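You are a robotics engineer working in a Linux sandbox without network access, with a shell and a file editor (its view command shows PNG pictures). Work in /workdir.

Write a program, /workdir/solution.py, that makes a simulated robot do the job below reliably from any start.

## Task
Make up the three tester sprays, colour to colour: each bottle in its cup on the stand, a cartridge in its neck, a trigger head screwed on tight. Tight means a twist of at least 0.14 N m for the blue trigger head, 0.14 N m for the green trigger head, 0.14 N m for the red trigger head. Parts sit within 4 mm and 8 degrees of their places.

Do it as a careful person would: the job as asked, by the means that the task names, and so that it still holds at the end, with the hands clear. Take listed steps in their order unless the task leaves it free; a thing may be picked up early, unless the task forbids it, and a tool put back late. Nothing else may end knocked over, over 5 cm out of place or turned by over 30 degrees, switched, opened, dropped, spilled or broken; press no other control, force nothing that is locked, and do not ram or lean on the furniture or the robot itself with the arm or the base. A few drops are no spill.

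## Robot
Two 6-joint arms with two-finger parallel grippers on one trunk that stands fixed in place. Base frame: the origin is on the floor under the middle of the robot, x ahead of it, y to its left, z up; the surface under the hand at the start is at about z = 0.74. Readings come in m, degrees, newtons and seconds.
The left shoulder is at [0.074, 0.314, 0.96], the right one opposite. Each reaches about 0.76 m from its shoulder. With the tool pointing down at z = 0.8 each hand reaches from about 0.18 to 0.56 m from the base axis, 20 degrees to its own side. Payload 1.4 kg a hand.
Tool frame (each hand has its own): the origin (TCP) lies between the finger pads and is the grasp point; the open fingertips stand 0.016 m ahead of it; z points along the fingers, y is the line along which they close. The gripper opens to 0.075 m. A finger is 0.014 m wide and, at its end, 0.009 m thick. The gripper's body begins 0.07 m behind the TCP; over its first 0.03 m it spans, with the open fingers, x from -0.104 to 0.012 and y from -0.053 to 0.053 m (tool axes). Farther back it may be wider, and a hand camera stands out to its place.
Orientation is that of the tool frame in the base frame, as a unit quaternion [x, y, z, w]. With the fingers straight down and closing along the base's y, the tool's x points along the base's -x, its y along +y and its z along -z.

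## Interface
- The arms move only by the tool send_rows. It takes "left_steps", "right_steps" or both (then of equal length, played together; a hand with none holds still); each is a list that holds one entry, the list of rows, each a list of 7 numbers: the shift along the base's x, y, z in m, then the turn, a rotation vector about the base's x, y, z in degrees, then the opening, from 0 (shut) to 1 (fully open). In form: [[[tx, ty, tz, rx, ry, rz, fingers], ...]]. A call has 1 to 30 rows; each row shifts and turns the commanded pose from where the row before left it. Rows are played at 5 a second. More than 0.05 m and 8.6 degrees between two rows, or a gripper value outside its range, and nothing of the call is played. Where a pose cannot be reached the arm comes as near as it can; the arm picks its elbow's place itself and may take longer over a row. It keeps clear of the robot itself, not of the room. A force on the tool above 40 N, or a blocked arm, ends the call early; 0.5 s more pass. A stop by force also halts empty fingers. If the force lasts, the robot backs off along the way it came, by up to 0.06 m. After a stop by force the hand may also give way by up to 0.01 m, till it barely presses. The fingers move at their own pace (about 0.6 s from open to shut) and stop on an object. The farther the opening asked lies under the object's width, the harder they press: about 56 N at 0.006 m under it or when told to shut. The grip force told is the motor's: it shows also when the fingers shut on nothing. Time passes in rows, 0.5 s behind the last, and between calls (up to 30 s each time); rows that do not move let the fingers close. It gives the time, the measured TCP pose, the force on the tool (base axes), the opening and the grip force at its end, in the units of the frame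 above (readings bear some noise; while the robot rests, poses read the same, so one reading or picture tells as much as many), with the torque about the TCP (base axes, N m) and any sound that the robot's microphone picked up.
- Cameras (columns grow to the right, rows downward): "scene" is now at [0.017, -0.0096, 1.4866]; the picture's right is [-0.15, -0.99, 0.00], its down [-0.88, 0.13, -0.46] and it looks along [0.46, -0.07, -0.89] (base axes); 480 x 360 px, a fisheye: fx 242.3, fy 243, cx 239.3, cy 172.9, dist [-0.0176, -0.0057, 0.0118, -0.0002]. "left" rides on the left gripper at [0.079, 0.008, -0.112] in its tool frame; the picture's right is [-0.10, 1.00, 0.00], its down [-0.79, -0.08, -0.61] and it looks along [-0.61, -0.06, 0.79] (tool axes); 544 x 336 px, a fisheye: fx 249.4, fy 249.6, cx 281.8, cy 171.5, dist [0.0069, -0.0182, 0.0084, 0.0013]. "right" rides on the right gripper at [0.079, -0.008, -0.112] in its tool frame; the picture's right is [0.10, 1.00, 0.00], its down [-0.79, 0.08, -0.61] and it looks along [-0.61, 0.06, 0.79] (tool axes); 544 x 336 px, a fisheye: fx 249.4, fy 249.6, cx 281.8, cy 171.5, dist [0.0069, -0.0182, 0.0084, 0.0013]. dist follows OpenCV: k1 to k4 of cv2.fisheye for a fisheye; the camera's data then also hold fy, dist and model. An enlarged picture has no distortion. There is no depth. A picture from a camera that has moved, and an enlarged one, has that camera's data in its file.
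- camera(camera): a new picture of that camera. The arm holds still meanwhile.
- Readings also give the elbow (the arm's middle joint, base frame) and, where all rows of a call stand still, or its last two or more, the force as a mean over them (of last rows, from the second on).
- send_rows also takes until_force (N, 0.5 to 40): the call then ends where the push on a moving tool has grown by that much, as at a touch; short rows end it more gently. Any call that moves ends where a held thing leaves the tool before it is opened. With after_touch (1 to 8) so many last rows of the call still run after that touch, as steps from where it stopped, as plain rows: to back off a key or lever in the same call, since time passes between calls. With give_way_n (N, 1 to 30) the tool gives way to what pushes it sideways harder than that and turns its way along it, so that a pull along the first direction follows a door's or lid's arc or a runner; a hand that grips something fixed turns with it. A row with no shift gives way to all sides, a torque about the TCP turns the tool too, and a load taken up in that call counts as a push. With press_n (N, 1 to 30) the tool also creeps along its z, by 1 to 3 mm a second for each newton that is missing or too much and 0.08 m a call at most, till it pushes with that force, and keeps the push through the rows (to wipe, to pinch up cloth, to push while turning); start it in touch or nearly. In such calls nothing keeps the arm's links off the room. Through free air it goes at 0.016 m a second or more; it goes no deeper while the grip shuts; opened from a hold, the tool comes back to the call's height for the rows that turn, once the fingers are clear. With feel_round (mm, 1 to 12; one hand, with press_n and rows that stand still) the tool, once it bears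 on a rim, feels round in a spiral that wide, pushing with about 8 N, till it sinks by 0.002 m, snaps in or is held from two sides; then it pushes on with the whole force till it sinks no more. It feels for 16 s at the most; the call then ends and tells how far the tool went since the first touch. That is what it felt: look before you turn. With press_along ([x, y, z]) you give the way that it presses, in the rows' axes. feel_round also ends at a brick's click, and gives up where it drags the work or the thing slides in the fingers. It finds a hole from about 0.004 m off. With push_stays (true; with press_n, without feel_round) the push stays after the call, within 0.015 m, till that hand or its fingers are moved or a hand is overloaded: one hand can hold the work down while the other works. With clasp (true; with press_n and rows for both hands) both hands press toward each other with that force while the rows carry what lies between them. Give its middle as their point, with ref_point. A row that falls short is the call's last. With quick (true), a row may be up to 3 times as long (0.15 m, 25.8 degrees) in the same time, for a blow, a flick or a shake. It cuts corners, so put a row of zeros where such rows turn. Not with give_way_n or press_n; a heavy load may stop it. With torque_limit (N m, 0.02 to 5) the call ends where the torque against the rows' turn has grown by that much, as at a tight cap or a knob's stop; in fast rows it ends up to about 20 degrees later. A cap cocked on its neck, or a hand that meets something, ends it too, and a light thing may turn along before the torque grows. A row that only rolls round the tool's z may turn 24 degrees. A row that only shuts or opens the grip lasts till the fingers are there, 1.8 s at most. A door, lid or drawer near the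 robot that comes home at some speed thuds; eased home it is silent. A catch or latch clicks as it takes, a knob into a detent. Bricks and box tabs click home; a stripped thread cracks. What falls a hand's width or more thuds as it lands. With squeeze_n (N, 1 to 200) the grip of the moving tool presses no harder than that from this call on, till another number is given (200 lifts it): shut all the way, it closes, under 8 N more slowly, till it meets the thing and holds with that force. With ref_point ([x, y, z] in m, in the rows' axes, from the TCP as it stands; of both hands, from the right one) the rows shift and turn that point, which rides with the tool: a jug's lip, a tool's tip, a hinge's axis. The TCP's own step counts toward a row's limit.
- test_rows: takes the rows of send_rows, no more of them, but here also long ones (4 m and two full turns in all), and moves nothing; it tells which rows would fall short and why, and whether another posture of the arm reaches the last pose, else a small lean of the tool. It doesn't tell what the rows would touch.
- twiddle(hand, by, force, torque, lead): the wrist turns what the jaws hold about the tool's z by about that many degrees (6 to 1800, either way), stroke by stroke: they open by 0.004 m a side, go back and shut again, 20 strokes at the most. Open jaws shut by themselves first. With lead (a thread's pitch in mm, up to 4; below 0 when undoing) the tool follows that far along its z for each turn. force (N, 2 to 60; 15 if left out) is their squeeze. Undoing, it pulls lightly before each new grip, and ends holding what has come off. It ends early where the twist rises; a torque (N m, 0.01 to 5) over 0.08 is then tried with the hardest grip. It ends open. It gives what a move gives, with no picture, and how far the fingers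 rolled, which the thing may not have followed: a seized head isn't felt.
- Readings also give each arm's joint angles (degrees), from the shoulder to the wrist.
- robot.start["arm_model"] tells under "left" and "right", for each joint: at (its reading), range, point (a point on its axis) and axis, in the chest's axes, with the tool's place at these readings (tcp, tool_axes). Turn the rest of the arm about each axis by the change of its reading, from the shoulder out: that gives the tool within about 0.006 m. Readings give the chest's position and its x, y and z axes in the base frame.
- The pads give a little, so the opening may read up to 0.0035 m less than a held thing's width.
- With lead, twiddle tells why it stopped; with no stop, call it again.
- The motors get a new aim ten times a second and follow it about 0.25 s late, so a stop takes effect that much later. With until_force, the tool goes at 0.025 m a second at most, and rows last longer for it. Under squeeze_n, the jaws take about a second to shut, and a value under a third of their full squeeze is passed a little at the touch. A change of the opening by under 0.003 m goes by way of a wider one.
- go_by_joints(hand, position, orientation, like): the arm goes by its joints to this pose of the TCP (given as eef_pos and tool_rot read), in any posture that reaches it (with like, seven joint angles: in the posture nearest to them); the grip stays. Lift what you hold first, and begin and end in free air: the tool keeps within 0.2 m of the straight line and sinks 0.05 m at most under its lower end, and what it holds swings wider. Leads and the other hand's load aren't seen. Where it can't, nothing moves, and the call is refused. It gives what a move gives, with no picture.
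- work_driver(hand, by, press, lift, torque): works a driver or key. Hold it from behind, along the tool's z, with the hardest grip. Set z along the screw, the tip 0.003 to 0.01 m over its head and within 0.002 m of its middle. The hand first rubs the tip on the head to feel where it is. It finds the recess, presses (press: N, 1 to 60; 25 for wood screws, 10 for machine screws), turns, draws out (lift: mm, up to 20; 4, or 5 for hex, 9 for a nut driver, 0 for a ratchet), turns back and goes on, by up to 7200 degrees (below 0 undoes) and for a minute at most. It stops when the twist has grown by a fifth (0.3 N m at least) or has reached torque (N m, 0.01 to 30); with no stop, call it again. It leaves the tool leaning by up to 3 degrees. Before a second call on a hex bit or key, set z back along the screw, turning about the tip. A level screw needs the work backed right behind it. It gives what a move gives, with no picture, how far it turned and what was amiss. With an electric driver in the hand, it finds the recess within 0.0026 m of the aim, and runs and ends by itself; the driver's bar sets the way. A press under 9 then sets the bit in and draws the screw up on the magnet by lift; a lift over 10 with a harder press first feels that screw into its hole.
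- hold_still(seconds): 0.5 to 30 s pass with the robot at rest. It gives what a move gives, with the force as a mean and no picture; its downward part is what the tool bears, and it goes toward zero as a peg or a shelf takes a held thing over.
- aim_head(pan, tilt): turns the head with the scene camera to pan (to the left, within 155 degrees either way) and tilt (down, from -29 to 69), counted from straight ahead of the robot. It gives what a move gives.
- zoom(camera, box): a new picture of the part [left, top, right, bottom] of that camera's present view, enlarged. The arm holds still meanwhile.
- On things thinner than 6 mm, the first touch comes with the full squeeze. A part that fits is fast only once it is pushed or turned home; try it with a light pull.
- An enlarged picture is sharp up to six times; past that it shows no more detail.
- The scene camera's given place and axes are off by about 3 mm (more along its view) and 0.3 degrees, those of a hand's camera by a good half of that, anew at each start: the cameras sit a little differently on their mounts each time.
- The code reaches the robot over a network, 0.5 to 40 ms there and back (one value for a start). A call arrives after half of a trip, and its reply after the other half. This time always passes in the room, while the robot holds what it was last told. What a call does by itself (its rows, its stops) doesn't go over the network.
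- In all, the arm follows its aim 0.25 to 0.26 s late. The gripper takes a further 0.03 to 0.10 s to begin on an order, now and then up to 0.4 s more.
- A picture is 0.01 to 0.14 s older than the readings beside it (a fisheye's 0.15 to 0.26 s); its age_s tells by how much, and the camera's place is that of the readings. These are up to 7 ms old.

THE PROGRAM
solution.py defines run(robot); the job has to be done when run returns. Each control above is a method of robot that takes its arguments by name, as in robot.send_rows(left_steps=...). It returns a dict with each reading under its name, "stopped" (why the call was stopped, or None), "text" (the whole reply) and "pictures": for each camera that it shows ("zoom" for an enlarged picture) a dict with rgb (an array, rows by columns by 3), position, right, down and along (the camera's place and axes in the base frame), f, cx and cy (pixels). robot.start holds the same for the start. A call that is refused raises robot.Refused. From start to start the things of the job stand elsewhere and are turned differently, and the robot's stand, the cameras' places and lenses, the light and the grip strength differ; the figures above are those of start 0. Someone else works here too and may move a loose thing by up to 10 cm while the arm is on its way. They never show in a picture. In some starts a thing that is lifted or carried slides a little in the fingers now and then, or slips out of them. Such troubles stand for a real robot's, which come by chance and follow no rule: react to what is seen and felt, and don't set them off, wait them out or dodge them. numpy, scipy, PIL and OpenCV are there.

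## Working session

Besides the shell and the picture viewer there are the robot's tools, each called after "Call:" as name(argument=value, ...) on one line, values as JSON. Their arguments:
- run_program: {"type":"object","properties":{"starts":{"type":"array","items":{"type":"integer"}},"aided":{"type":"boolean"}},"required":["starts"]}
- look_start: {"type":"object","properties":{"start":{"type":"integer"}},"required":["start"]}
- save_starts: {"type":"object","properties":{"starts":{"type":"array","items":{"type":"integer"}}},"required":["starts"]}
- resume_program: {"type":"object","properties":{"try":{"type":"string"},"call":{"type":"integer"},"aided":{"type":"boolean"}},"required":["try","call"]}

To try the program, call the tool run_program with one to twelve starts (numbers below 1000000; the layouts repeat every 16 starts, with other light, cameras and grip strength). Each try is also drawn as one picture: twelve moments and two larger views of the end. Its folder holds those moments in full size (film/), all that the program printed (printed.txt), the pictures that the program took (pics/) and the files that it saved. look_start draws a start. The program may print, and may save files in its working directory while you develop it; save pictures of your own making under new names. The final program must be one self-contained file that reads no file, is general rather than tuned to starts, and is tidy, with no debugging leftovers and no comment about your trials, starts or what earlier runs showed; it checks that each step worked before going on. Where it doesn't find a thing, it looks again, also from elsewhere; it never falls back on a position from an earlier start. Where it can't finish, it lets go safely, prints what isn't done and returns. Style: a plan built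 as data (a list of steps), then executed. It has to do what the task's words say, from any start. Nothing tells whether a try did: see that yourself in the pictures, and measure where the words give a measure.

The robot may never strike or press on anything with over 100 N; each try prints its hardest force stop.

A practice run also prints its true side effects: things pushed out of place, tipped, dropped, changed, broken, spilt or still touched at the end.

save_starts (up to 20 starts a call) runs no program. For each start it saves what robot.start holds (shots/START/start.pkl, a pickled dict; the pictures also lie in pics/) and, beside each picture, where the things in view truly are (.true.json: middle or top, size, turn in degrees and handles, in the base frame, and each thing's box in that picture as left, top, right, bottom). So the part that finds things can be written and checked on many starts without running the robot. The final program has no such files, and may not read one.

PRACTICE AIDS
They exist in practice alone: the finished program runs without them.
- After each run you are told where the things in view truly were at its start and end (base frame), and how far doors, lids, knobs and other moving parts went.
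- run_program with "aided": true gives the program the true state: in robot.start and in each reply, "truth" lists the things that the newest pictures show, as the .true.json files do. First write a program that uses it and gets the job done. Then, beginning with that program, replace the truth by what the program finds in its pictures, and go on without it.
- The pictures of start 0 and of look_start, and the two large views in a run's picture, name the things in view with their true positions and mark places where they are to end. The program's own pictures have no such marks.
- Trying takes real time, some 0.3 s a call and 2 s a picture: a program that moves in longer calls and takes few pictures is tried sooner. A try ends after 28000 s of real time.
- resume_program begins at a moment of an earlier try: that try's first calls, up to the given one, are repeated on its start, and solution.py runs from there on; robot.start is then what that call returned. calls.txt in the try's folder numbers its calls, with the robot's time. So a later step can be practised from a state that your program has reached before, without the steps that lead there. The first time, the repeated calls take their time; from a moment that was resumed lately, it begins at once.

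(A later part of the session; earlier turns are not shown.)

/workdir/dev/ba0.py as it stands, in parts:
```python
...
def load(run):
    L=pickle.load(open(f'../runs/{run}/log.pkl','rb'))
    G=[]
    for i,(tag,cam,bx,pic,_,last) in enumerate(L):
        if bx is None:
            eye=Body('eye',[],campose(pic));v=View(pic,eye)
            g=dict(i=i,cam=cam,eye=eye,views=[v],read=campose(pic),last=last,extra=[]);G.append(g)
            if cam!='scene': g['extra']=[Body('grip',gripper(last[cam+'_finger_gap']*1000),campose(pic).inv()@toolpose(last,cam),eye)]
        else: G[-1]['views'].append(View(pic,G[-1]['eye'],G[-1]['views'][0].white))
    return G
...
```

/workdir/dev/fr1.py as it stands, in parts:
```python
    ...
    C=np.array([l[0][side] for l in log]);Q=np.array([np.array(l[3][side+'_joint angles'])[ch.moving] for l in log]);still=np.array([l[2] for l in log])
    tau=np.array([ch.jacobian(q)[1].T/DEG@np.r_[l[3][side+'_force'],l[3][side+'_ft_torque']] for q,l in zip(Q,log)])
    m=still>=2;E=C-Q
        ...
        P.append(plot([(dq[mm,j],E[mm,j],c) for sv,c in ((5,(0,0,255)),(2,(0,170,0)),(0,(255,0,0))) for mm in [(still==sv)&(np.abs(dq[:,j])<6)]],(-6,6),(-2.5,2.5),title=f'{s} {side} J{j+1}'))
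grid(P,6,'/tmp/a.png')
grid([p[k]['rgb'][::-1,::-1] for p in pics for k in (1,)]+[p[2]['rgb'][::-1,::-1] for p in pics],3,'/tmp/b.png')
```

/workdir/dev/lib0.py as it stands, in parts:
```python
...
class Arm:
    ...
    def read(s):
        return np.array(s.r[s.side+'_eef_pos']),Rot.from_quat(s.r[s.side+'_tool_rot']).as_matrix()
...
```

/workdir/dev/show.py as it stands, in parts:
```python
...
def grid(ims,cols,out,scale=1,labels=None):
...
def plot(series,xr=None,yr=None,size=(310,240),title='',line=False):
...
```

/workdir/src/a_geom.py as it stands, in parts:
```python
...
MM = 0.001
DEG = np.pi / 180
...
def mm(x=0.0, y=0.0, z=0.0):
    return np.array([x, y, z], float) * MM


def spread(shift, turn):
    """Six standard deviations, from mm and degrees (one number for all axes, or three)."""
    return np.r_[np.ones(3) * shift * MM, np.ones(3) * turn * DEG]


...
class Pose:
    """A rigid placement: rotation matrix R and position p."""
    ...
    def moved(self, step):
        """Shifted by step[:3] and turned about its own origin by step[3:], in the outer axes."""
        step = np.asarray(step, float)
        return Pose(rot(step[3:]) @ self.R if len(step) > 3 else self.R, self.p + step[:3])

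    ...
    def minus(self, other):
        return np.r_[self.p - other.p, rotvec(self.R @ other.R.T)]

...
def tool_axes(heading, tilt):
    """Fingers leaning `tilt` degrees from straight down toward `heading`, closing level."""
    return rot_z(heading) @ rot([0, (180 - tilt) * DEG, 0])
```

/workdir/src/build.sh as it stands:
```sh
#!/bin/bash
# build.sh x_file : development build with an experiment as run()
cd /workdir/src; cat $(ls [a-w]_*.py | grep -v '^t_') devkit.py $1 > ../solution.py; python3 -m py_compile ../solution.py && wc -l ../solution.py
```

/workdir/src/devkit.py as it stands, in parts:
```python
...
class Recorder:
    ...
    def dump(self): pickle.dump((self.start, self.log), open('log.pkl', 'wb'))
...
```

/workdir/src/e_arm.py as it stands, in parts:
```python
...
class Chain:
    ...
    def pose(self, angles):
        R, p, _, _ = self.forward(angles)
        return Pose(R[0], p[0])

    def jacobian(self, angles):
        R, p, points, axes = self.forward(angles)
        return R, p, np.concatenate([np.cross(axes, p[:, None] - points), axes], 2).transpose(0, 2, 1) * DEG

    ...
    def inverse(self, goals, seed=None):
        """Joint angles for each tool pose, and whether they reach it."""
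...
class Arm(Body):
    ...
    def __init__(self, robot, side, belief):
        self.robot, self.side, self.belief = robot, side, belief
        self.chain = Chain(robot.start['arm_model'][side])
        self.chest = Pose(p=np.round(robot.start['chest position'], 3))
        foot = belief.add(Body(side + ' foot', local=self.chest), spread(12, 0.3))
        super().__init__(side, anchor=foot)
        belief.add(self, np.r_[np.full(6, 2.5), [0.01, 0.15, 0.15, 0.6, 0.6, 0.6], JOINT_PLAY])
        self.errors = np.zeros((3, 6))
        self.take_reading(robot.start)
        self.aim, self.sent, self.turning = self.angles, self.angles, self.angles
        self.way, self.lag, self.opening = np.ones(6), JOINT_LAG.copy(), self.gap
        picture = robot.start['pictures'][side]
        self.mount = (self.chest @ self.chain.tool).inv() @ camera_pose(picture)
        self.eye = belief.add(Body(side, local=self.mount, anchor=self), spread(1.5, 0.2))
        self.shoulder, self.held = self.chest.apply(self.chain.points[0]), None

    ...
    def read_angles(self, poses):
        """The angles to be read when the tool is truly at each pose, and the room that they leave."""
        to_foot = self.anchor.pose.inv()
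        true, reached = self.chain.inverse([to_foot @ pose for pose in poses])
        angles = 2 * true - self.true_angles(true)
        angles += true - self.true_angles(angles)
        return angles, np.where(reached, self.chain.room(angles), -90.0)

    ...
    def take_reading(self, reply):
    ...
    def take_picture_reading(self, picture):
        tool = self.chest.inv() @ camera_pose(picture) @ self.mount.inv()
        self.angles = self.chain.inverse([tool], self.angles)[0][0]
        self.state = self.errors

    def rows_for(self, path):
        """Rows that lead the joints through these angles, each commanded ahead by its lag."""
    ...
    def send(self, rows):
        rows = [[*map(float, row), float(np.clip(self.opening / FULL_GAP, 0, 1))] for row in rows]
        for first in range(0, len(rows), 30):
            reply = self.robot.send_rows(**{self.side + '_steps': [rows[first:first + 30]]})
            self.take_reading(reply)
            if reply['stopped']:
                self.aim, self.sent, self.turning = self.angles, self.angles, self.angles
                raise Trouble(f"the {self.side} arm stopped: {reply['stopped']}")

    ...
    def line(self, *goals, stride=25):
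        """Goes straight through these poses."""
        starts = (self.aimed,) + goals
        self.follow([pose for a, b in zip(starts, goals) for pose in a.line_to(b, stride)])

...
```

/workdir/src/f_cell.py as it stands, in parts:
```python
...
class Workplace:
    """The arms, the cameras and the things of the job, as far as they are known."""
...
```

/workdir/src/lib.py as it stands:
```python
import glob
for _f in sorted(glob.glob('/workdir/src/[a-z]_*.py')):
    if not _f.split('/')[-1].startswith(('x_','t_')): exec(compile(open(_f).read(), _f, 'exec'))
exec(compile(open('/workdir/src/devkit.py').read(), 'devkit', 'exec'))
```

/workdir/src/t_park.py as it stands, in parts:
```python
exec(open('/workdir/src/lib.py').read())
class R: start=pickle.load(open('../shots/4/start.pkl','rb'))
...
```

```bash
cd /workdir/runs/007_start4; cut -c1-190 printed.txt | sed 's/\[sta.*\] /[] /' | head -120
```

```text
  look 1 sceneZ+scene [] 15s
    stand [442.06   5.2  740.  ] -71.7957960856533 [0.1 0.2 0.4] dyaw 0 lean 0.0/0
  look 2 sceneZ+scene [boa:98 bbot:89 gbot:89 rbot:78 bcar:95 gcar:65 rcar:81] 21s
    board [454.72 317.67 739.99] -90.00580235950804 
  look 3 sceneZ+scene [rac:98 bhea:98 ghea:100 rhea:92] 27s
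    rack [ 459.15 -262.57  740.  ] -94.8604853106347 [ 2.1  2.4 -0. ] dyaw 0 lean 0.0/0
  look 4 left [] 32s
    moved by [-1.15  0.21 -5.45 -1.    3.9   2.02]
  look 5 left [] 38s
    moved by [-2.91 -0.05 -3.53  0.18  0.63  0.28]
  look 6 right [] 43s
    moved by [-1.08  4.08 -2.85  1.01  2.09 -1.35]
  look 7 right [] 50s
    moved by [-0.85 -1.03 -2.35 -0.34  0.41 -0.1 ]
bottle red
    grip bottle red (np.float64(15.740889134487137), 39, np.int64(-70), np.float64(-51.81807556201946))
  look 8 left [] 62s
    part moved by [ 1.8  -0.48 -1.32 -0.97  0.17  0.27] [-0.4  2.7 -0. ] dyaw 0 lean 0.1/0
  look 9 left [] 67s
    part moved by [ 0.19  1.17  0.18 -0.21  0.05  0.09] [-0.5  2.7 -0. ] dyaw 0 lean 0.1/0
    at grip [ 0.33  0.27  1.42 -0.13  0.04  0.1 ]
    gap 25.4 [ 0.33  0.47  1.3  -0.1   0.02  0.14] 52.7
    gap 25.4
  look 10 left+rightZ [] 101s
    miss [ -1.32   3.43 -11.72] sd [0.37 0.43 0.47 0.33 0.27 0.73] slid [-0.56  1.66  1.03 -0.56 -0.6   0.35] [1.6 3.3 0. ] dyaw -1 lean 0.9/1
  look 11 left+rightZ [] 124s
    miss [-0.16  0.09  0.94] sd [0.33 0.35 0.37 0.25 0.21 0.63] slid [ 0.05  0.11 -0.07  0.    0.12  0.09] [1.2 3.6 0.7] dyaw 0 lean 0.3/1
    sink 21.7 [ 0.4   0.17 -1.84  0.51 -0.06 -0.05] [3.4, -2.5, 1.4]
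    sink -1 [ 0.1   0.15  1.13  0.26 -0.42 -0.05] [2.4, -1.7, 1.4]
  look 12 left+rightZ [] 138s
    placed [-0.34 -0.14 -0.83 -0.11 -0.1   0.36] [ 1.3  3.3 -0.8] dyaw -0 lean 0.1/0
bottle green
    grip bottle green (np.float64(18.6692591109196), 25, np.int64(-20), np.float64(-2.1605235058525665))
  look 13 left [] 159s
    part moved by [ 1.85  3.5   1.17 -0.18  0.3   0.29] [-0.9  2.7 -0. ] dyaw 0 lean 0.1/0
  look 14 left [] 173s
    part moved by [ 0.21  0.72  0.32 -0.07  0.07 -0.01] [-0.8  2.8 -0.1] dyaw 0 lean 0.1/0
    at grip [-0.3  -0.75  0.64 -0.01  0.11 -0.11]
    gap 25.2 [-0.1  -0.64  0.51  0.05  0.05 -0.  ] 52.9
    gap 25.499999999999996
  look 15 left+rightZ [] 209s
    miss [1.85 0.78 6.37] sd [0.31 0.37 0.36 0.24 0.23 0.74] slid [-1.47  1.72 -0.17 -0.92 -0.41 -0.27] [0.7 3.2 2.1] dyaw 1 lean 0.7/1
  look 16 left+rightZ [] 230s
    miss [-1.44 -1.19  1.32] sd [0.24 0.29 0.27 0.19 0.18 0.6 ] slid [-0.05 -0.1  -0.01 -0.02 -0.02 -0.14] [0.8 3.1 2.1] dyaw 1 lean 0.2/0
  look 17 left+rightZ [] 249s
    miss [ 0.93  0.29 -1.5 ] sd [0.2  0.25 0.23 0.17 0.15 0.52] slid [-0.05 -0.08  0.   -0.01 -0.02 -0.11] [1.2 3.4 2.2] dyaw 1 lean 0.1/0
  look 18 left+rightZ [] 265s
    miss [-1.58 -0.89 -0.87] sd [0.19 0.23 0.21 0.15 0.14 0.46] slid [-0.03 -0.06 -0.02 -0.01 -0.01 -0.07] [1.  3.4 1.9] dyaw 2 lean 0.2/1
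  look 19 left+rightZ [] 276s
    miss [-0.26 -0.44  0.34] sd [0.18 0.21 0.2  0.14 0.13 0.42] slid [-0.01 -0.03 -0.01 -0.01 -0.01 -0.06] [1.2 2.8 2.1] dyaw 1 lean 0.2/1
    sink 21.7 [0.6  0.06 2.11 0.08 0.04 0.17] [0.4, 0.4, 1.5]
    sink -1 [-0.42  0.88  2.76  0.08 -0.02  0.25] [1.5, -0.3, 6.0]
  look 20 left+rightZ [] 288s
    placed [-0.31 -0.49 -0.37  0.15 -0.07  0.54] [ 0.6  3.2 -0.3] dyaw 2 lean 0.2/0
bottle blue
    grip bottle blue (np.float64(18.94726369540343), 25, np.int64(-10), np.float64(8.187571078750153))
  look 21 left [] 303s
    part moved by [ 3.43  1.25  1.06 -0.2   0.47  0.05] [-0.4  2.8 -0.1] dyaw 0 lean 0.1/0
  look 22 left [] 314s
    part moved by [-1.45  0.34 -0.14  0.01 -0.21  0.14] [-0.4  2.8 -0.1] dyaw 0 lean 0.1/0
    at grip [-1.3  -1.92 -0.15 -0.1   0.24 -0.23]
    gap 25.3 [-0.89 -1.81 -0.29 -0.07  0.12 -0.02] 52.6
    gap 25.3
  look 23 left+rightZ [] 351s
    miss [1.74 1.24 2.62] sd [0.43 0.51 0.59 0.31 0.34 0.91] slid [-1.74  2.21 -0.01 -0.88 -0.57  0.14] [0.2 3.5 0.4] dyaw 0 lean 1.0/1
  look 24 left+rightZ [] 376s
    miss [-1.39 -0.64 -0.05] sd [0.33 0.37 0.44 0.24 0.26 0.8 ] slid [-0.01 -0.08 -0.08 -0.06  0.01 -0.19] [0.8 3.6 0.8] dyaw 0 lean 0.1/0
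  look 25 left+rightZ [] 399s
    miss [-0.8  -0.5  -2.18] sd [0.28 0.31 0.37 0.2  0.22 0.73] slid [ 0.05 -0.07  0.02 -0.04  0.02 -0.16] [0.6 2.7 0.7] dyaw 0 lean 0.1/1
  look 26 left+rightZ [] 423s
    miss [ 0.17 -1.95  0.48] sd [0.25 0.28 0.32 0.18 0.19 0.67] slid [-0.02 -0.05 -0.02 -0.02 -0.01 -0.09] [0.6 3.5 1.3] dyaw 0 lean 0.2/1
  look 27 left+rightZ [] 445s
    miss [ 1.94 -2.61  1.81] sd [0.24 0.26 0.3  0.17 0.17 0.64] slid [ 0.   -0.05 -0.   -0.01  0.   -0.1 ] [1.1 3.  0.7] dyaw 0 lean 0.4/1
    sink 21.7 [-0.29 -0.07  1.51  0.03 -0.06  0.19] [-0.1, 0.6, 3.0]
    sink -1 [-0.62  0.46  1.73  0.3   0.08  0.19] [-0.8, 1.3, 5.7]
  look 28 left+rightZ [] 462s
    placed [-0.22 -0.23 -0.07  0.43 -0.27 -0.04] [1.4 2.5 0.1] dyaw 0 lean 0.5/0
cartridge red
    grip cartridge red (np.float64(16.30800042499611), 39, np.int64(-70), np.int64(-40))
  look 29 left [] 483s
    part moved by [-0.37 -0.48  1.57  0.06 -0.14  0.27] [0.1 3.1 0.4] dyaw 0 lean 0.2/0
  look 30 left [] 491s
    part moved by [-0.41  1.13  0.55 -0.22 -0.06  0.11] [0.1 3.1 0.5] dyaw 0 lean 0.2/0
    at grip [ 2.84  0.5   2.   -0.01 -0.26 -0.13]
    gap 22.0 [ 2.34  0.23  1.41  0.09 -0.21 -0.19] 53.1
    gap 22.0
  look 31 left+rightZ [] 524s
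    miss [ 0.82 -2.04  4.27] sd [0.45 0.49 0.42 0.64 0.64 1.19] slid [-1.91 -0.3   0.65  0.21 -1.45 -0.17] [2.2 2.7 1.3] dyaw 0 lean 1.7/2
  look 32 left+rightZ [] 544s
    miss [-2.3   1.06 -4.95] sd [0.35 0.38 0.32 0.51 0.5  1.17] slid [ 0.11 -0.03 -0.04  0.03  0.1  -0.03] [1.8 3.1 1.1] dyaw 0 lean 0.6/2
  look 33 left+rightZ [] 566s
    miss [-0.5   0.06 -0.5 ] sd [0.31 0.34 0.28 0.45 0.45 1.16] slid [ 0.04  0.   -0.04 -0.    0.08 -0.02] [2.4 3.2 0.6] dyaw 1 lean 0.0/2
    sink 31.5 [-0.62 -0.22 -0.7   0.3   0.2   0.14] [6.6, -6.4, 1.0]
    sink -1 [ 4.11 -4.2   2.51 -0.54 -1.07  0.39] [1.8, -2.1, 5.5]
  look 34 left+rightZ [] 583s
    placed [ 0.26  0.21  0.41 -0.32  0.44 11.72] [0.5 2.8 1. ] dyaw 1 lean 0.7/0
cartridge green
    grip cartridge green (np.float64(4.177294730044428), 53, np.int64(70), np.int64(-10))
  look 35 left [boa:93 bcup:84 bbot:88 bcar:87 gcar:77] 598s
    part moved by [ 1.38  0.9   0.32 -0.15  0.31 -0.35] [2.2 1.8 0.4] dyaw 0 lean 0.4/0
    at grip [ 0.37 -1.51 -0.54  0.21 -0.17 -0.4 ]
    gap 22.2 [ 0.07 -1.7  -0.82  0.13 -0.12 -0.32] 53.4
    gap 22.2
  look 36 left+rightZ [] 630s
    miss [ 0.18 -0.98  2.01] sd [0.53 0.52 0.46 0.66 1.   1.12] slid [-1.17  0.53  0.4  -0.3  -0.95  0.29] [1.3 3.2 1.4] dyaw 0 lean 0.6/0
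  look 37 left+rightZ [] 653s
    miss [-1.78  1.34 -0.04] sd [0.41 0.42 0.35 0.6  0.8  1.1 ] slid [-0.04  0.05  0.16  0.   -0.25  0.03] [0.7 3.6 1.3] dyaw 0 lean 0.2/1
  look 38 left+rightZ [] 666s
    miss [-0.38 -0.59  0.09] sd [0.35 0.37 0.29 0.57 0.67 1.09] slid [-0.04  0.02  0.13  0.01 -0.11  0.01] [1.  3.5 1.4] dyaw 1 lean 0.3/1
    sink 31.5 [-0.26 -1.17  0.5   0.26 -0.35  0.07] [0.5, -0.7, 2.7]
    sink -1 [ 0.95 -2.12  2.73 -0.16 -0.83  0.2 ] [1.2, 1.0, 2.8]
  look 39 left+rightZ [] 683s
    placed [ -0.06   0.06  -1.51  -0.01  -0.19 -98.18] [ 0.4  2.3 -0.7] dyaw 1 lean 0.1/0
cartridge blue
    grip cartridge blue (np.float64(19.47137275164232), 25, np.int64(0), np.int64(-30))
  look 40 left [boa:100 bcar:100] 694s
    part moved by [ 1.01  0.74  1.14 -0.09  0.13  0.1 ] [1.2 3.3 0.5] dyaw 0 lean 0.4/0
  look 41 left [boa:100 bcar:100] 705s
    part moved by [ 0.11 -0.12  0.23  0.01  0.04  0.09] [1.2 3.3 0.5] dyaw 0 lean 0.4/0
    at grip [-0.16 -0.06 -0.86  0.02 -0.15 -0.  ]
```

View /workdir/runs/007_start4/film.png

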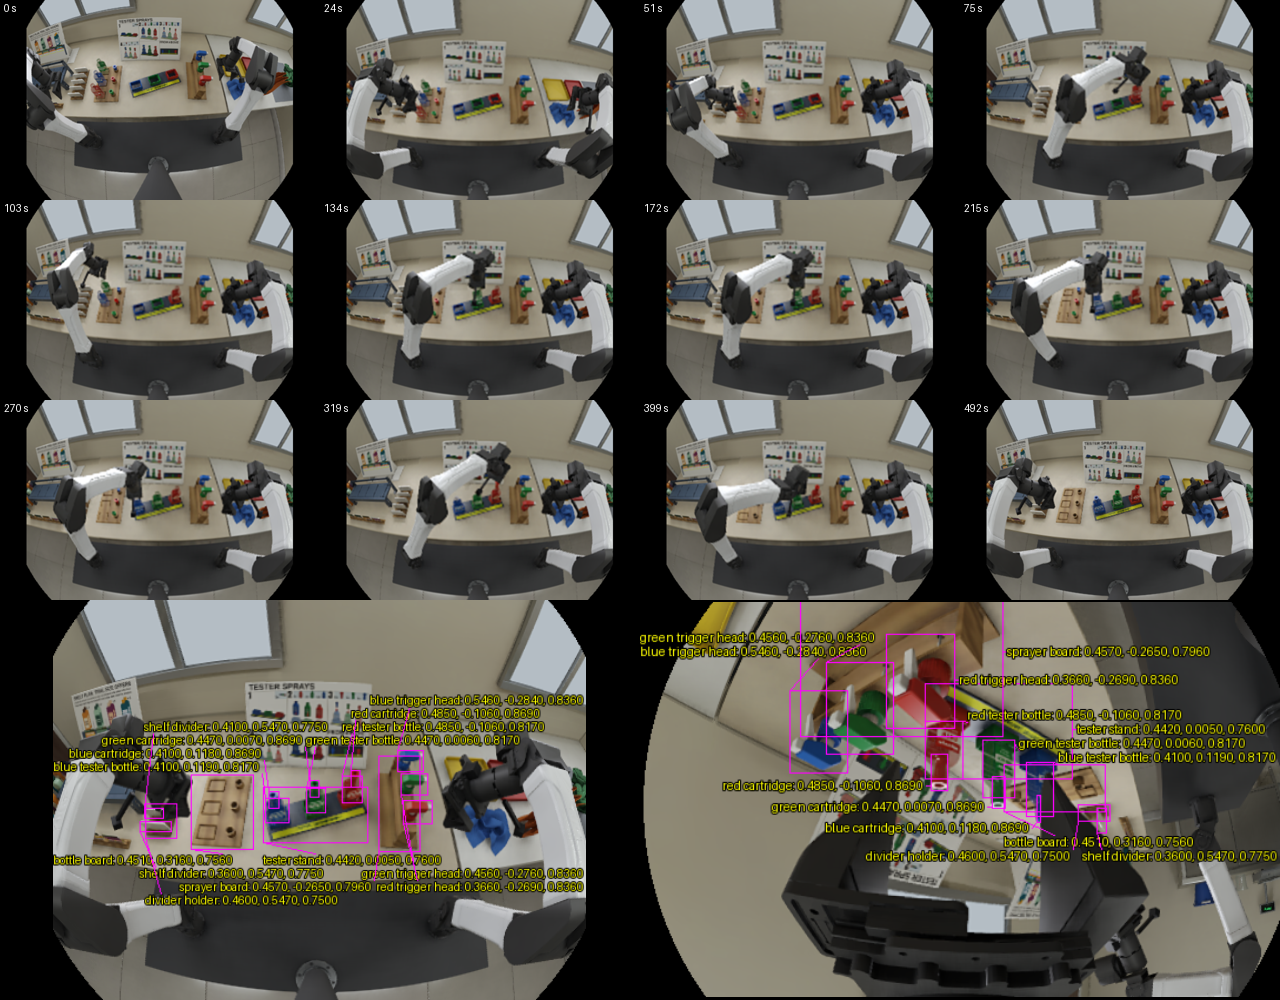

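```bash
cd /workdir/src && cat > t_lag.py <<'E'
exec(open('/workdir/src/lib.py').read())
run=sys.argv[1];side=sys.argv[2]
st,log=pickle.load(open(f'../runs/{run}/log.pkl','rb'))
class R: start=st
a=Workplace(R).arms[side];ch=a.chain
cmd=ch.pose(a.angles);q=a.angles;prev=a.angles
for i,(n,kw,r) in enumerate(log):
    if n=='send_rows' and side+'_steps' in kw:
        rows=np.array(kw[side+'_steps'][0]);qs=[]
        for w in rows:
            cmd=cmd.moved(w[:6]*np.repeat([1,DEG],3));q=ch.inverse([cmd],q)[0][0];qs.append(q)
        a.take_reading(r)
        if int(sys.argv[3])<=i<int(sys.argv[4]): print(i,len(rows),'%.1f'%r['clock'],'lag',q-a.angles,'dq',a.angles-prev, 'last',qs[-1]-qs[max(-len(qs),-7)])
        prev=a.angles
    elif n!='send_rows' and int(sys.argv[3])<=i<int(sys.argv[4]):
        p=list(r['pictures'].values())[0]
        if kw.get('camera')==side: a.take_picture_reading(p);print(i,n,'crept',a.angles-prev)
E
python3 t_lag.py 007_start4 left 56 135
```

```text
56 6 118.4 lag [ 0.13  1.44  1.06 -1.48  1.31  0.86] dq [-0.11  1.47  5.73 -6.81 -0.1  -0.1 ] last [-0.01  1.08  3.97 -5.   -0.01 -0.01]
57 3 119.7 lag [ 0.12  1.46  1.   -1.35  1.22  0.76] dq [ 0.02 -0.01  0.06 -0.13  0.09  0.1 ] last [0. 0. 0. 0. 0. 0.]
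58 9 122.1 lag [-0.   -1.73 -1.67  1.14  1.01  0.73] dq [  0.09  -1.25 -13.6   15.52   0.2    0.  ] last [ -0.02  -0.51 -10.15  10.65  -0.01  -0.02]
59 19 126.6 lag [ 0.03 -0.42  0.39 -1.23  1.25  0.93] dq [49.17  1.13 -0.09 -0.2  26.11 62.19] last [ 9.11  4.64 -5.43  0.3   4.55 12.12]
60 9 128.9 lag [ 0.35  1.45  0.34 -1.11  1.16  0.94] dq [-0.31  1.11  2.69 -2.82  0.1   0.  ] last [ 1.67  3.92  2.03 -2.18  3.36  2.68]
61 9 131.3 lag [ 0.42  1.45  0.52 -1.39  1.53  0.83] dq [ 0.05  0.03 -0.71  0.37 -0.52  0.21] last [ 1.79  3.95  3.68 -4.5   3.22  2.78]
62 9 133.7 lag [ 0.23  1.58  0.03 -0.85  1.15  0.75] dq [ 0.27 -0.13  0.59 -0.79  0.71 -0.  ] last [ 1.86  3.95  3.79 -4.74  3.55  2.69]
63 9 136.0 lag [ 0.36  1.39  1.37 -1.92  1.34  0.67] dq [-0.31  0.31 -1.76  1.53 -0.5  -0.  ] last [ 1.69  4.07  3.36 -4.28  3.24  2.61]
64 camera crept [ 0.02 -0.11  0.19 -0.12 -0.1  -0.04]
66 9 140.8 lag [ 0.46  1.    0.78 -0.99  1.12  0.85] dq [-0.39 -0.06  2.63 -2.79 -0.91 -0.89] last [ 1.8   3.9   4.49 -5.19  3.37  2.53]
67 9 143.1 lag [ 0.39  0.7   0.91 -1.23  1.46  1.  ] dq [ 0.17 -0.06 -0.55  0.98 -0.52 -0.  ] last [ 1.9   3.54  4.07 -4.45  3.19  2.68]
68 9 145.5 lag [ 0.36  0.39  0.8  -1.16  1.24  0.85] dq [-0.03 -0.01  0.19 -0.21  0.51  0.3 ] last [ 1.85  3.23  4.15 -4.58  3.48  2.83]
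69 9 147.9 lag [ 0.23  0.79  0.6  -1.13  1.28  0.84] dq [ 0.1  -0.7   0.12  0.02 -0.2  -0.1 ] last [ 1.82  2.93  4.06 -4.54  3.31  2.72]
70 camera crept [ 0.03 -0.01  0.04 -0.05 -0.01  0.05]
72 9 151.4 lag [ 0.15  1.59  0.01 -1.18  1.15  0.77] dq [-0.06 -0.48  0.36  0.04  0.12 -0.1 ] last [ 1.69  3.26  3.87 -4.51  3.33  2.69]
73 9 153.8 lag [ 0.49  1.84  0.45 -1.22  1.47  0.9 ] dq [-0.43  0.49 -1.    0.01 -0.42 -0.2 ] last [ 1.61  4.    3.32 -4.54  3.22  2.63]
74 9 156.1 lag [ 0.43  1.85  0.69 -1.38  1.32  0.82] dq [0.36 0.3  0.12 0.11 0.41 0.2 ] last [ 1.91  4.31  3.67 -4.59  3.49  2.74]
75 9 158.5 lag [ 0.49  1.7   0.45 -1.02  1.33  1.05] dq [-0.07  0.18  0.48 -0.51 -0.11 -0.3 ] last [ 1.89  4.34  3.91 -4.74  3.38  2.68]
76 camera crept [ 0.01 -0.08  0.09 -0.06 -0.02  0.05]
78 9 162.2 lag [ 0.45  1.59  0.01 -1.03  1.28  0.96] dq [ 0.11  0.01  0.25  0.34 -0.    0.2 ] last [ 1.93  4.21  3.73 -4.43  3.38  2.88]
79 9 164.5 lag [ 0.45  1.68  0.25 -1.15  1.23  0.79] dq [-0.03 -0.21 -0.65  0.15  0.01  0.1 ] last [ 1.9   4.1   3.31 -4.4   3.34  2.81]
80 9 166.9 lag [ 0.43  1.71  1.19 -1.86  1.29  0.83] dq [ 0.03  0.05 -0.78  0.6  -0.11 -0.2 ] last [ 1.9   4.18  3.48 -4.51  3.29  2.66]
81 9 169.2 lag [ 0.43  1.77  0.77 -1.52  1.53  1.05] dq [-0.02 -0.03  1.3  -0.99 -0.19 -0.2 ] last [ 1.88  4.21  4.35 -5.16  3.33  2.68]
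82 camera crept [ 0.07 -0.07  0.03  0.02 -0.05  0.01]
84 9 172.4 lag [ 0.35  2.43 -0.   -1.21  1.32  0.97] dq [ 0.09 -0.6   0.44 -0.06  0.4   0.19] last [ 1.88  4.27  4.05 -4.92  3.55  2.88]
85 9 174.8 lag [ 0.47  1.97  0.33 -1.45  1.46  0.91] dq [-0.19  0.8  -1.05  0.55 -0.3   0.01] last [ 1.81  4.6   3.33 -4.61  3.39  2.82]
86 camera crept [ 0.04 -0.07  0.09 -0.08 -0.01 -0.  ]
88 5 177.2 lag [ 0.43  1.93  0.86 -1.96  1.26  0.93] dq [ 0.07  0.38  2.82 -3.17  0.21 -0.01] last [ 0.01  0.26  2.19 -2.45  0.    0.01]
89 6 178.9 lag [ 0.4   2.35  0.33 -1.82  1.19  0.86] dq [ 0.05  0.42  4.4  -4.82  0.08  0.11] last [ 0.02  0.67  2.84 -3.5   0.01  0.02]
90 3 180.3 lag [ 0.35  2.33  0.15 -1.19  1.07  0.75] dq [ 0.06  0.02  0.17 -0.63  0.11  0.1 ] last [0. 0. 0. 0. 0. 0.]
91 7 182.3 lag [ 0.38 -1.27 -2.39  1.6   1.06  0.8 ] dq [-0.08 -1.24 -7.11  9.21 -0.   -0.1 ] last [-0.05 -2.66 -8.3   9.71 -0.02 -0.05]
92 camera crept [ 0.07 -0.01  0.    0.01 -0.06  0.03]
94 16 187.3 lag [ 0.53  1.51 -1.61  1.22 -0.77 -0.42] dq [-51.09 -21.92  32.02 -12.87 -22.3  -53.8 ] last [-16.49   4.72  -2.84   4.02  -7.34 -17.02]
95 9 189.6 lag [ 0.68  1.62  0.59 -1.39  1.5   1.31] dq [ 0.66  0.47  1.23 -2.51  0.12  0.09] last [ 1.81  4.6   1.66 -2.22  3.39  2.82]
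96 9 192.0 lag [ 0.5   1.24  1.15 -1.84  1.48  1.11] dq [ 0.47 -0.04 -0.1   0.32  0.17  0.51] last [ 2.1   4.17  3.44 -4.8   3.54  3.13]
97 9 194.4 lag [ 0.92  1.76  0.53 -1.33  1.69  1.15] dq [-0.56 -0.91  1.17 -0.92 -0.22 -0.2 ] last [ 1.96  3.78  3.99 -5.21  3.53  2.97]
98 9 196.7 lag [ 0.61  1.17  1.04 -1.4   1.27  1.08] dq [ 0.68  1.01 -1.01  0.48  0.61  0.1 ] last [ 2.33  4.21  3.49 -4.8   3.72  3.  ]
99 camera crept [-0.01 -0.03  0.04  0.03 -0.09  0.07]
100 9 200.2 lag [ 0.38  1.36  1.06 -1.49  1.25  0.89] dq [-0.02 -0.47  0.6   0.09 -0.09  0.1 ] last [ 2.09  3.73  3.9  -4.82  3.36  2.93]
101 9 202.6 lag [ 0.77  1.57  0.84 -1.4   1.38  1.02] dq [-0.63 -0.08  0.28 -0.17 -0.19 -0.3 ] last [ 1.85  3.85  3.96 -4.9   3.3   2.76]
102 9 204.9 lag [ 0.76  1.53  1.06 -1.57  1.61  1.22] dq [ 0.35  0.23 -0.42  0.25 -0.12 -0.09] last [ 2.19  4.04  3.76 -4.83  3.41  2.86]
103 camera crept [-0.    0.02 -0.    0.   -0.03 -0.01]
104 6 207.3 lag [ 0.51  1.66  0.73 -1.65  1.42  0.99] dq [ 0.25  1.98  5.33 -7.25  0.12  0.19] last [-0.    1.67  3.68 -5.49 -0.05 -0.03]
105 3 208.8 lag [ 0.5   1.66  0.66 -1.43  1.33  0.79] dq [ 0.01 -0.01  0.08 -0.22  0.09  0.2 ] last [0. 0. 0. 0. 0. 0.]
106 9 211.2 lag [ 0.47 -1.38 -1.64  0.98  1.32  0.77] dq [  0.01  -3.65 -12.25  16.22  -0.     0.  ] last [-0.01 -1.56 -7.63  9.18 -0.   -0.01]
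107 14 214.6 lag [-0.09  1.5   0.53 -1.36  1.27  1.04] dq [41.85  2.55  0.92  0.18 23.42 55.1 ] last [11.96  5.82 -0.68 -2.09  6.32 16.66]
108 9 217.0 lag [ 0.35  1.64  0.29 -1.12  1.42  1.05] dq [-0.41  0.32  2.42 -2.89 -0.14  0.01] last [ 2.19  4.04  1.73 -2.2   3.41  2.86]
109 9 219.4 lag [ 0.13  1.34  0.34 -1.37  1.14  0.79] dq [-0.13  0.4  -0.56  0.5   0.32  0.3 ] last [ 1.83  4.13  3.32 -4.55  3.46  2.9 ]
110 9 221.7 lag [ 0.39  1.56  0.51 -1.28  1.41  0.86] dq [-0.5  -0.49 -0.17 -0.28 -0.5  -0.3 ] last [ 1.6   3.87  3.32 -4.74  3.22  2.67]
111 9 224.1 lag [ 0.32  1.72  0.43 -1.14  1.51  0.81] dq [ 0.28  0.    0.22 -0.09  0.11  0.1 ] last [ 1.81  4.04  3.47 -4.69  3.43  2.71]
112 camera crept [-0.    0.03  0.02 -0.04 -0.06 -0.05]
114 9 228.0 lag [ 0.52  1.66  0.62 -1.22  1.49  1.06] dq [-0.74  0.22  0.17 -0.34 -1.22 -0.59] last [ 1.78  4.21  3.41 -4.56  3.55  2.66]
115 9 230.4 lag [ 0.29  1.36  0.52 -1.44  1.35  0.8 ] dq [0.4  0.25 0.25 0.17 0.15 0.48] last [ 1.95  4.16  3.57 -4.61  3.54  2.88]
116 9 232.7 lag [ 0.56  1.3   1.05 -1.62  1.44  1.07] dq [-0.45 -0.21 -0.59 -0.03 -0.22 -0.48] last [ 1.76  3.89  3.5  -4.82  3.41  2.67]
117 9 235.1 lag [ 0.4   1.61  0.54 -1.42  1.39  0.9 ] dq [ 0.38 -0.39  0.97 -0.39  0.11  0.38] last [ 1.98  3.81  3.96 -5.01  3.48  2.89]
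118 camera crept [ 0.03 -0.05  0.01 -0.01 -0.02 -0.03]
120 9 238.3 lag [ 0.18  1.42  0.44 -1.18  1.31  0.63] dq [ 0.08  0.4  -0.24 -0.14 -0.03 -0.09] last [ 1.87  4.08  3.55 -4.84  3.44  2.77]
121 9 240.7 lag [ 0.4   1.4   0.87 -1.5   1.22  0.88] dq [-0.44 -0.12 -0.56  0.55  0.02 -0.51] last [ 1.65  3.93  3.42 -4.61  3.37  2.51]
122 9 243.1 lag [ 0.66  1.73  0.42 -1.37  1.64  1.07] dq [-0.08 -0.37  0.82 -0.4  -0.51  0.  ] last [ 1.83  3.9   3.79 -4.88  3.28  2.71]
123 9 245.4 lag [ 0.55  1.65  0.02 -0.87  1.6   1.16] dq [ 0.35  0.38  0.03 -0.4   0.42  0.11] last [ 2.08  4.2   3.43 -4.78  3.65  2.9 ]
124 camera crept [ 0.02 -0.02  0.01  0.01 -0.06 -0.  ]
126 9 248.6 lag [ 0.4   1.42  0.41 -1.1   1.3   1.09] dq [ 0.08  0.17 -0.77  0.64  0.27  0.  ] last [ 2.01  4.16  3.03 -4.32  3.65  3.  ]
127 9 250.9 lag [ 0.36  1.71  0.43 -1.36  1.39  0.84] dq [-0.1  -0.5   0.29  0.09 -0.36  0.19] last [ 1.87  3.95  3.34 -4.49  3.38  2.94]
128 9 253.3 lag [ 0.46  1.55  0.35 -1.23  1.47  0.91] dq [-0.15  0.39  0.12 -0.38 -0.02 -0.3 ] last [ 1.82  4.18  3.39 -4.73  3.44  2.72]
129 9 255.6 lag [ 0.4   1.32  0.69 -1.42  1.66  0.85] dq [ 0.15  0.11 -0.4   0.29 -0.12  0.11] last [ 1.9   4.07  3.33 -4.64  3.51  2.76]
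130 camera crept [-0.   -0.06 -0.04  0.01 -0.02  0.01]
132 9 258.8 lag [ 0.38  1.67  0.4  -1.52  1.3   0.99] dq [-0.03 -0.58  0.6  -0.06  0.52 -0.31] last [ 1.86  3.85  3.63 -4.8   3.69  2.7 ]
133 9 261.1 lag [ 0.57  1.68  0.51 -1.45  1.4   1.21] dq [-0.21  0.27 -0.34 -0.18 -0.4  -0.09] last [ 1.84  4.14  3.39 -4.91  3.39  2.83]
134 9 263.5 lag [ 0.44  1.72 -0.19 -1.06  1.46  1.03] dq [ 0.3  -0.    0.77 -0.33  0.    0.39] last [ 2.    4.18  3.47 -4.86  3.45  3.04]
```

```bash
cd /workdir/src && cat > t_lag2.py <<'E'
exec(open('/workdir/src/lib.py').read())
sys.path.insert(0,'../dev');from show import plot,grid
run=sys.argv[1];side=sys.argv[2]
st,log=pickle.load(open(f'../runs/{run}/log.pkl','rb'))
class R: start=st
a=Workplace(R).arms[side];ch=a.chain
cmd=ch.pose(a.angles);q=a.angles;D=[]
for i,(n,kw,r) in enumerate(log):
    if n=='send_rows' and side+'_steps' in kw:
        rows=np.array(kw[side+'_steps'][0])
        for w in rows: cmd=cmd.moved(w[:6]*np.repeat([1,DEG],3));q=ch.inverse([cmd],q)[0][0]
        a.take_reading(r)
        F=np.r_[r.get(side+'_mean force',r[side+'_force']),r[side+'_ft_torque']]
        tau=ch.jacobian(a.angles)[2][0].T/DEG@F
        D.append(np.r_[i,len(rows),q-a.angles,tau,cmd.minus(ch.pose(a.angles))/spread(1,1),F])
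D=np.array(D);m=D[:,1]==9
for d in D[(D[:,0]>59)&(D[:,0]<86)]: print(int(d[0]),d[2:8],d[8:14],d[14:20],d[20:23])
grid([plot([(D[m,2+j],D[m,8+j],(0,0,255)),(D[~m,2+j],D[~m,8+j],(255,0,0))],title='J%d'%(j+1),size=(420,300)) for j in range(6)]+[plot([(D[m,0],D[m,2+j],(0,0,255))],title='J%d'%(j+1),size=(420,300)) for j in range(3)],3,'/tmp/a.png')
E
python3 t_lag2.py 007_start4 left
```

```text
60 [ 0.35  1.45  0.34 -1.11  1.16  0.94] [-0.32 -0.68 -0.26  0.16  0.1  -0.11] [  1.83  -1.87 -12.16   0.81  -0.12   0.95] [-0.08  1.05  1.72]
61 [ 0.42  1.45  0.52 -1.39  1.53  0.83] [-0.21 -0.9  -0.76 -0.22  0.03 -0.04] [  2.49  -1.72 -12.73   1.04  -0.43   0.94] [ 1.02 -0.11  2.12]
62 [ 0.23  1.58  0.03 -0.85  1.15  0.75] [-0.   -1.02 -1.04 -0.45 -0.03 -0.05] [  2.68  -1.06 -11.83   0.93  -0.07   0.91] [ 1.44 -0.9   2.3 ]
63 [ 0.36  1.39  1.37 -1.92  1.34  0.67] [-0.42 -0.94 -0.56 -0.02  0.1  -0.09] [  1.45  -0.8  -16.39   1.15  -0.12   0.78] [0.48 0.92 2.14]
66 [ 0.46  1.    0.78 -0.99  1.12  0.85] [-0.13 -0.78 -0.63 -0.16 -0.   -0.1 ] [ -0.51  -1.17 -11.06   0.89  -0.     0.75] [ 0.82 -0.01  1.84]
67 [ 0.39  0.7   0.91 -1.23  1.46  1.  ] [-0.19 -0.8  -0.84 -0.36  0.03 -0.04] [ 1.   -0.44 -8.95  0.8  -0.5   1.1 ] [ 1.53 -0.55  1.86]
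68 [ 0.36  0.39  0.8  -1.16  1.24  0.85] [-0.16 -0.8  -1.22 -0.75  0.01 -0.03] [ 1.04 -0.89 -6.    0.48 -0.64  0.91] [ 2.8  -1.55  1.71]
69 [ 0.23  0.79  0.6  -1.13  1.28  0.84] [-0.08 -0.77 -0.82 -0.37  0.01 -0.06] [ 2.28 -0.34 -8.12  0.65 -0.49  1.05] [ 1.29 -0.6   1.71]
72 [ 0.15  1.59  0.01 -1.18  1.15  0.77] [-0.02 -0.9  -0.94 -0.39 -0.06 -0.07] [  4.28  -1.51 -11.31   0.7   -0.3    1.02] [ 1.46 -0.78  2.14]
73 [ 0.49  1.84  0.45 -1.22  1.47  0.9 ] [-0.12 -0.97 -0.56  0.02  0.02 -0.11] [  1.55  -1.98 -15.9    1.28   0.04   0.93] [0.04 0.54 2.32]
74 [ 0.43  1.85  0.69 -1.38  1.32  0.82] [-0.3  -1.09 -0.69 -0.05  0.1  -0.14] [  1.23  -1.55 -17.05   1.28   0.15   0.84] [0.52 0.69 2.55]
75 [ 0.49  1.7   0.45 -1.02  1.33  1.05] [-0.27 -1.03 -0.81 -0.18  0.08 -0.1 ] [  0.58  -1.77 -14.93   1.16   0.16   0.99] [0.98 0.15 2.44]
78 [ 0.45  1.59  0.01 -1.03  1.28  0.96] [-0.18 -0.61 -0.35  0.03  0.04 -0.11] [  2.25  -2.86 -11.55   0.82  -0.25   0.92] [0.25 0.53 1.51]
79 [ 0.45  1.68  0.25 -1.15  1.23  0.79] [-0.22 -0.87 -0.45  0.09  0.04 -0.12] [  1.8   -2.59 -13.55   0.98  -0.07   0.76] [0.04 0.81 2.13]
80 [ 0.43  1.71  1.19 -1.86  1.29  0.83] [-0.26 -0.82 -0.59 -0.1   0.05 -0.08] [  1.17  -1.56 -18.22   1.18   0.1    0.85] [0.67 0.35 1.95]
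81 [ 0.43  1.77  0.77 -1.52  1.53  1.05] [-0.05 -0.91 -0.79 -0.24 -0.   -0.11] [  1.74  -1.29 -16.65   1.23  -0.05   1.14] [ 0.96 -0.3   2.14]
84 [ 0.35  2.43 -0.   -1.21  1.32  0.97] [-0.25 -1.05 -0.76 -0.14  0.04 -0.11] [  3.11  -2.32 -18.16   1.26   0.22   1.06] [0.76 0.35 2.47]
85 [ 0.47  1.97  0.33 -1.45  1.46  0.91] [-0.15 -1.07 -0.76 -0.15  0.01 -0.13] [  2.58  -2.69 -15.94   1.14  -0.15   0.94] [0.61 0.27 2.44]
```

View /tmp/a.png

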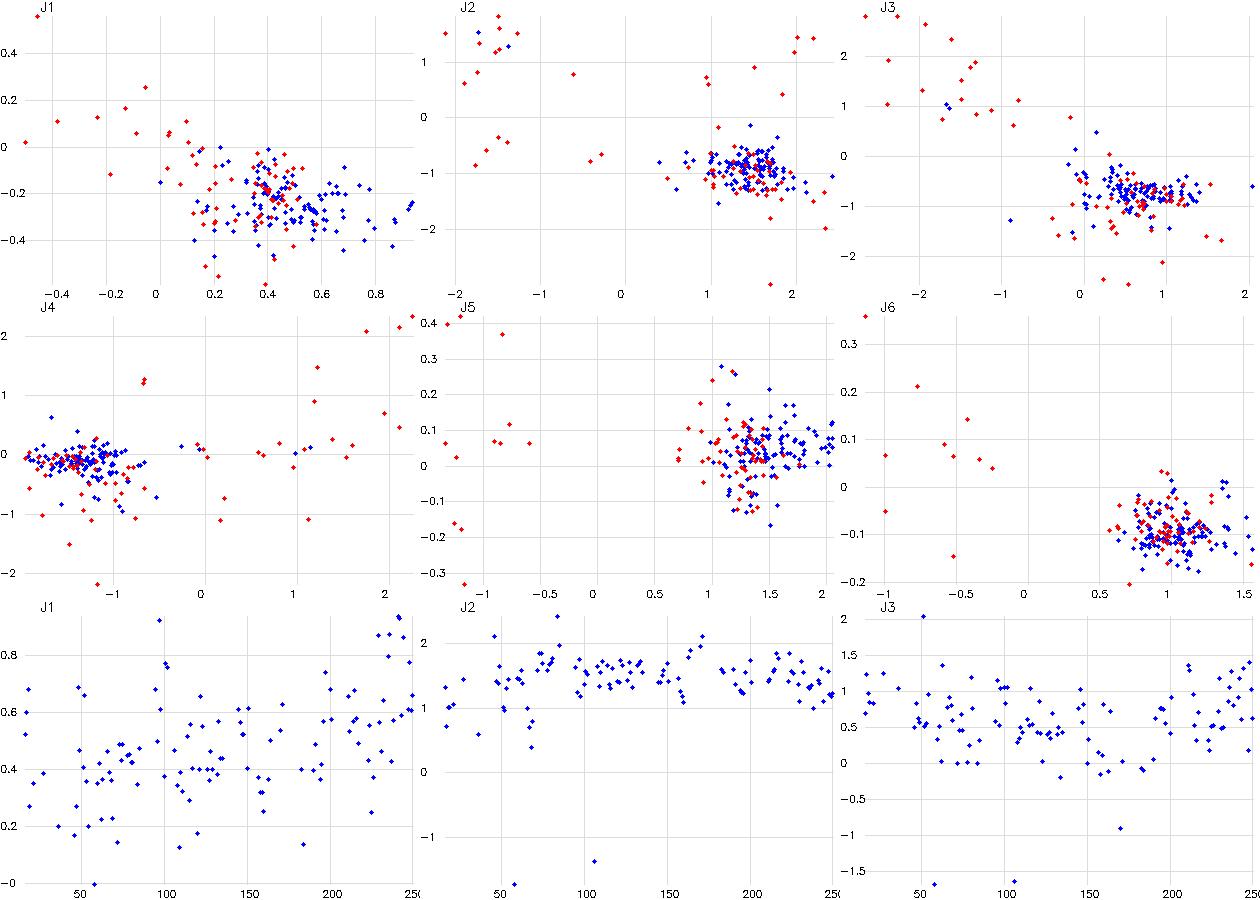

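```bash
cd /workdir/src && cat > x_2.py <<'E'
def run(robot):
    robot = Recorder(robot)
    cell = Workplace(robot)
    arm = cell.arms['left']
    goal = Pose(tool_axes(-20, 30), [0.44, 0.12, 0.96])
    arm.line(Pose(goal.R, [0.4, 0.2, 1.0]), goal)
    def show(tag, ref):
        r = arm.reply
        print(tag, (np.array(r['left_eef_pos']) - ref) / MM, arm.angles - arm.aim, r.get('left_mean force'))
    angles = arm.aim.copy(); up = np.array([1, 1, 1.5, -2, 1, 1.0])
    for name, shares in (('fast', (1, 1, 0.6, 0.25, 0)), ('slow', (0.5, 1, 1, 1, 0.87, 0.75, 0.62, 0.5, 0.37, 0.25, 0.12, 0))):
        for k in range(6):
            arm.send(arm.rows_for([angles - up * s for s in shares]) + [np.zeros(6)] * 3)
            show(name, goal.p)
    def raw(row, n=1, still=2):
        arm.send([np.r_[row, 0, 0, 0]] * n + [np.zeros(6)] * still)
    for k in range(3): raw(mm(), 1); show('still', goal.p)
    for name, d in (('down', mm(z=-1)), ('y', mm(y=-1)), ('x', mm(x=1))):
        raw(d * 3, 6)
        ref = np.array(arm.reply['left_eef_pos'])
        for k in range(10):
            raw(d * 0.5); show(name, ref)
    for p, h, t in (([0.29, -0.27, 0.90], 0, 50), ([0.36, -0.27, 0.80], 0, 25), ([0.33, -0.27, 0.80], 0, 25), ([0.30, -0.27, 0.80], 0, 25), ([0.33, -0.27, 0.87], 0, 45), ([0.33, -0.27, 0.80], 0, 40)):
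        a = cell.arms['right']; g = Pose(tool_axes(h, t), p)
        rows = [[*map(float, g.minus(a.pose) / np.repeat([1, DEG], 3)), 1.0]]
        print(p, t, a.read_angles([g])[0], robot.robot.test_rows(right_steps=[rows])['text'][:300])
    robot.dump()
E
./build.sh x_2.py
```

```text
1279 ../solution.py
```

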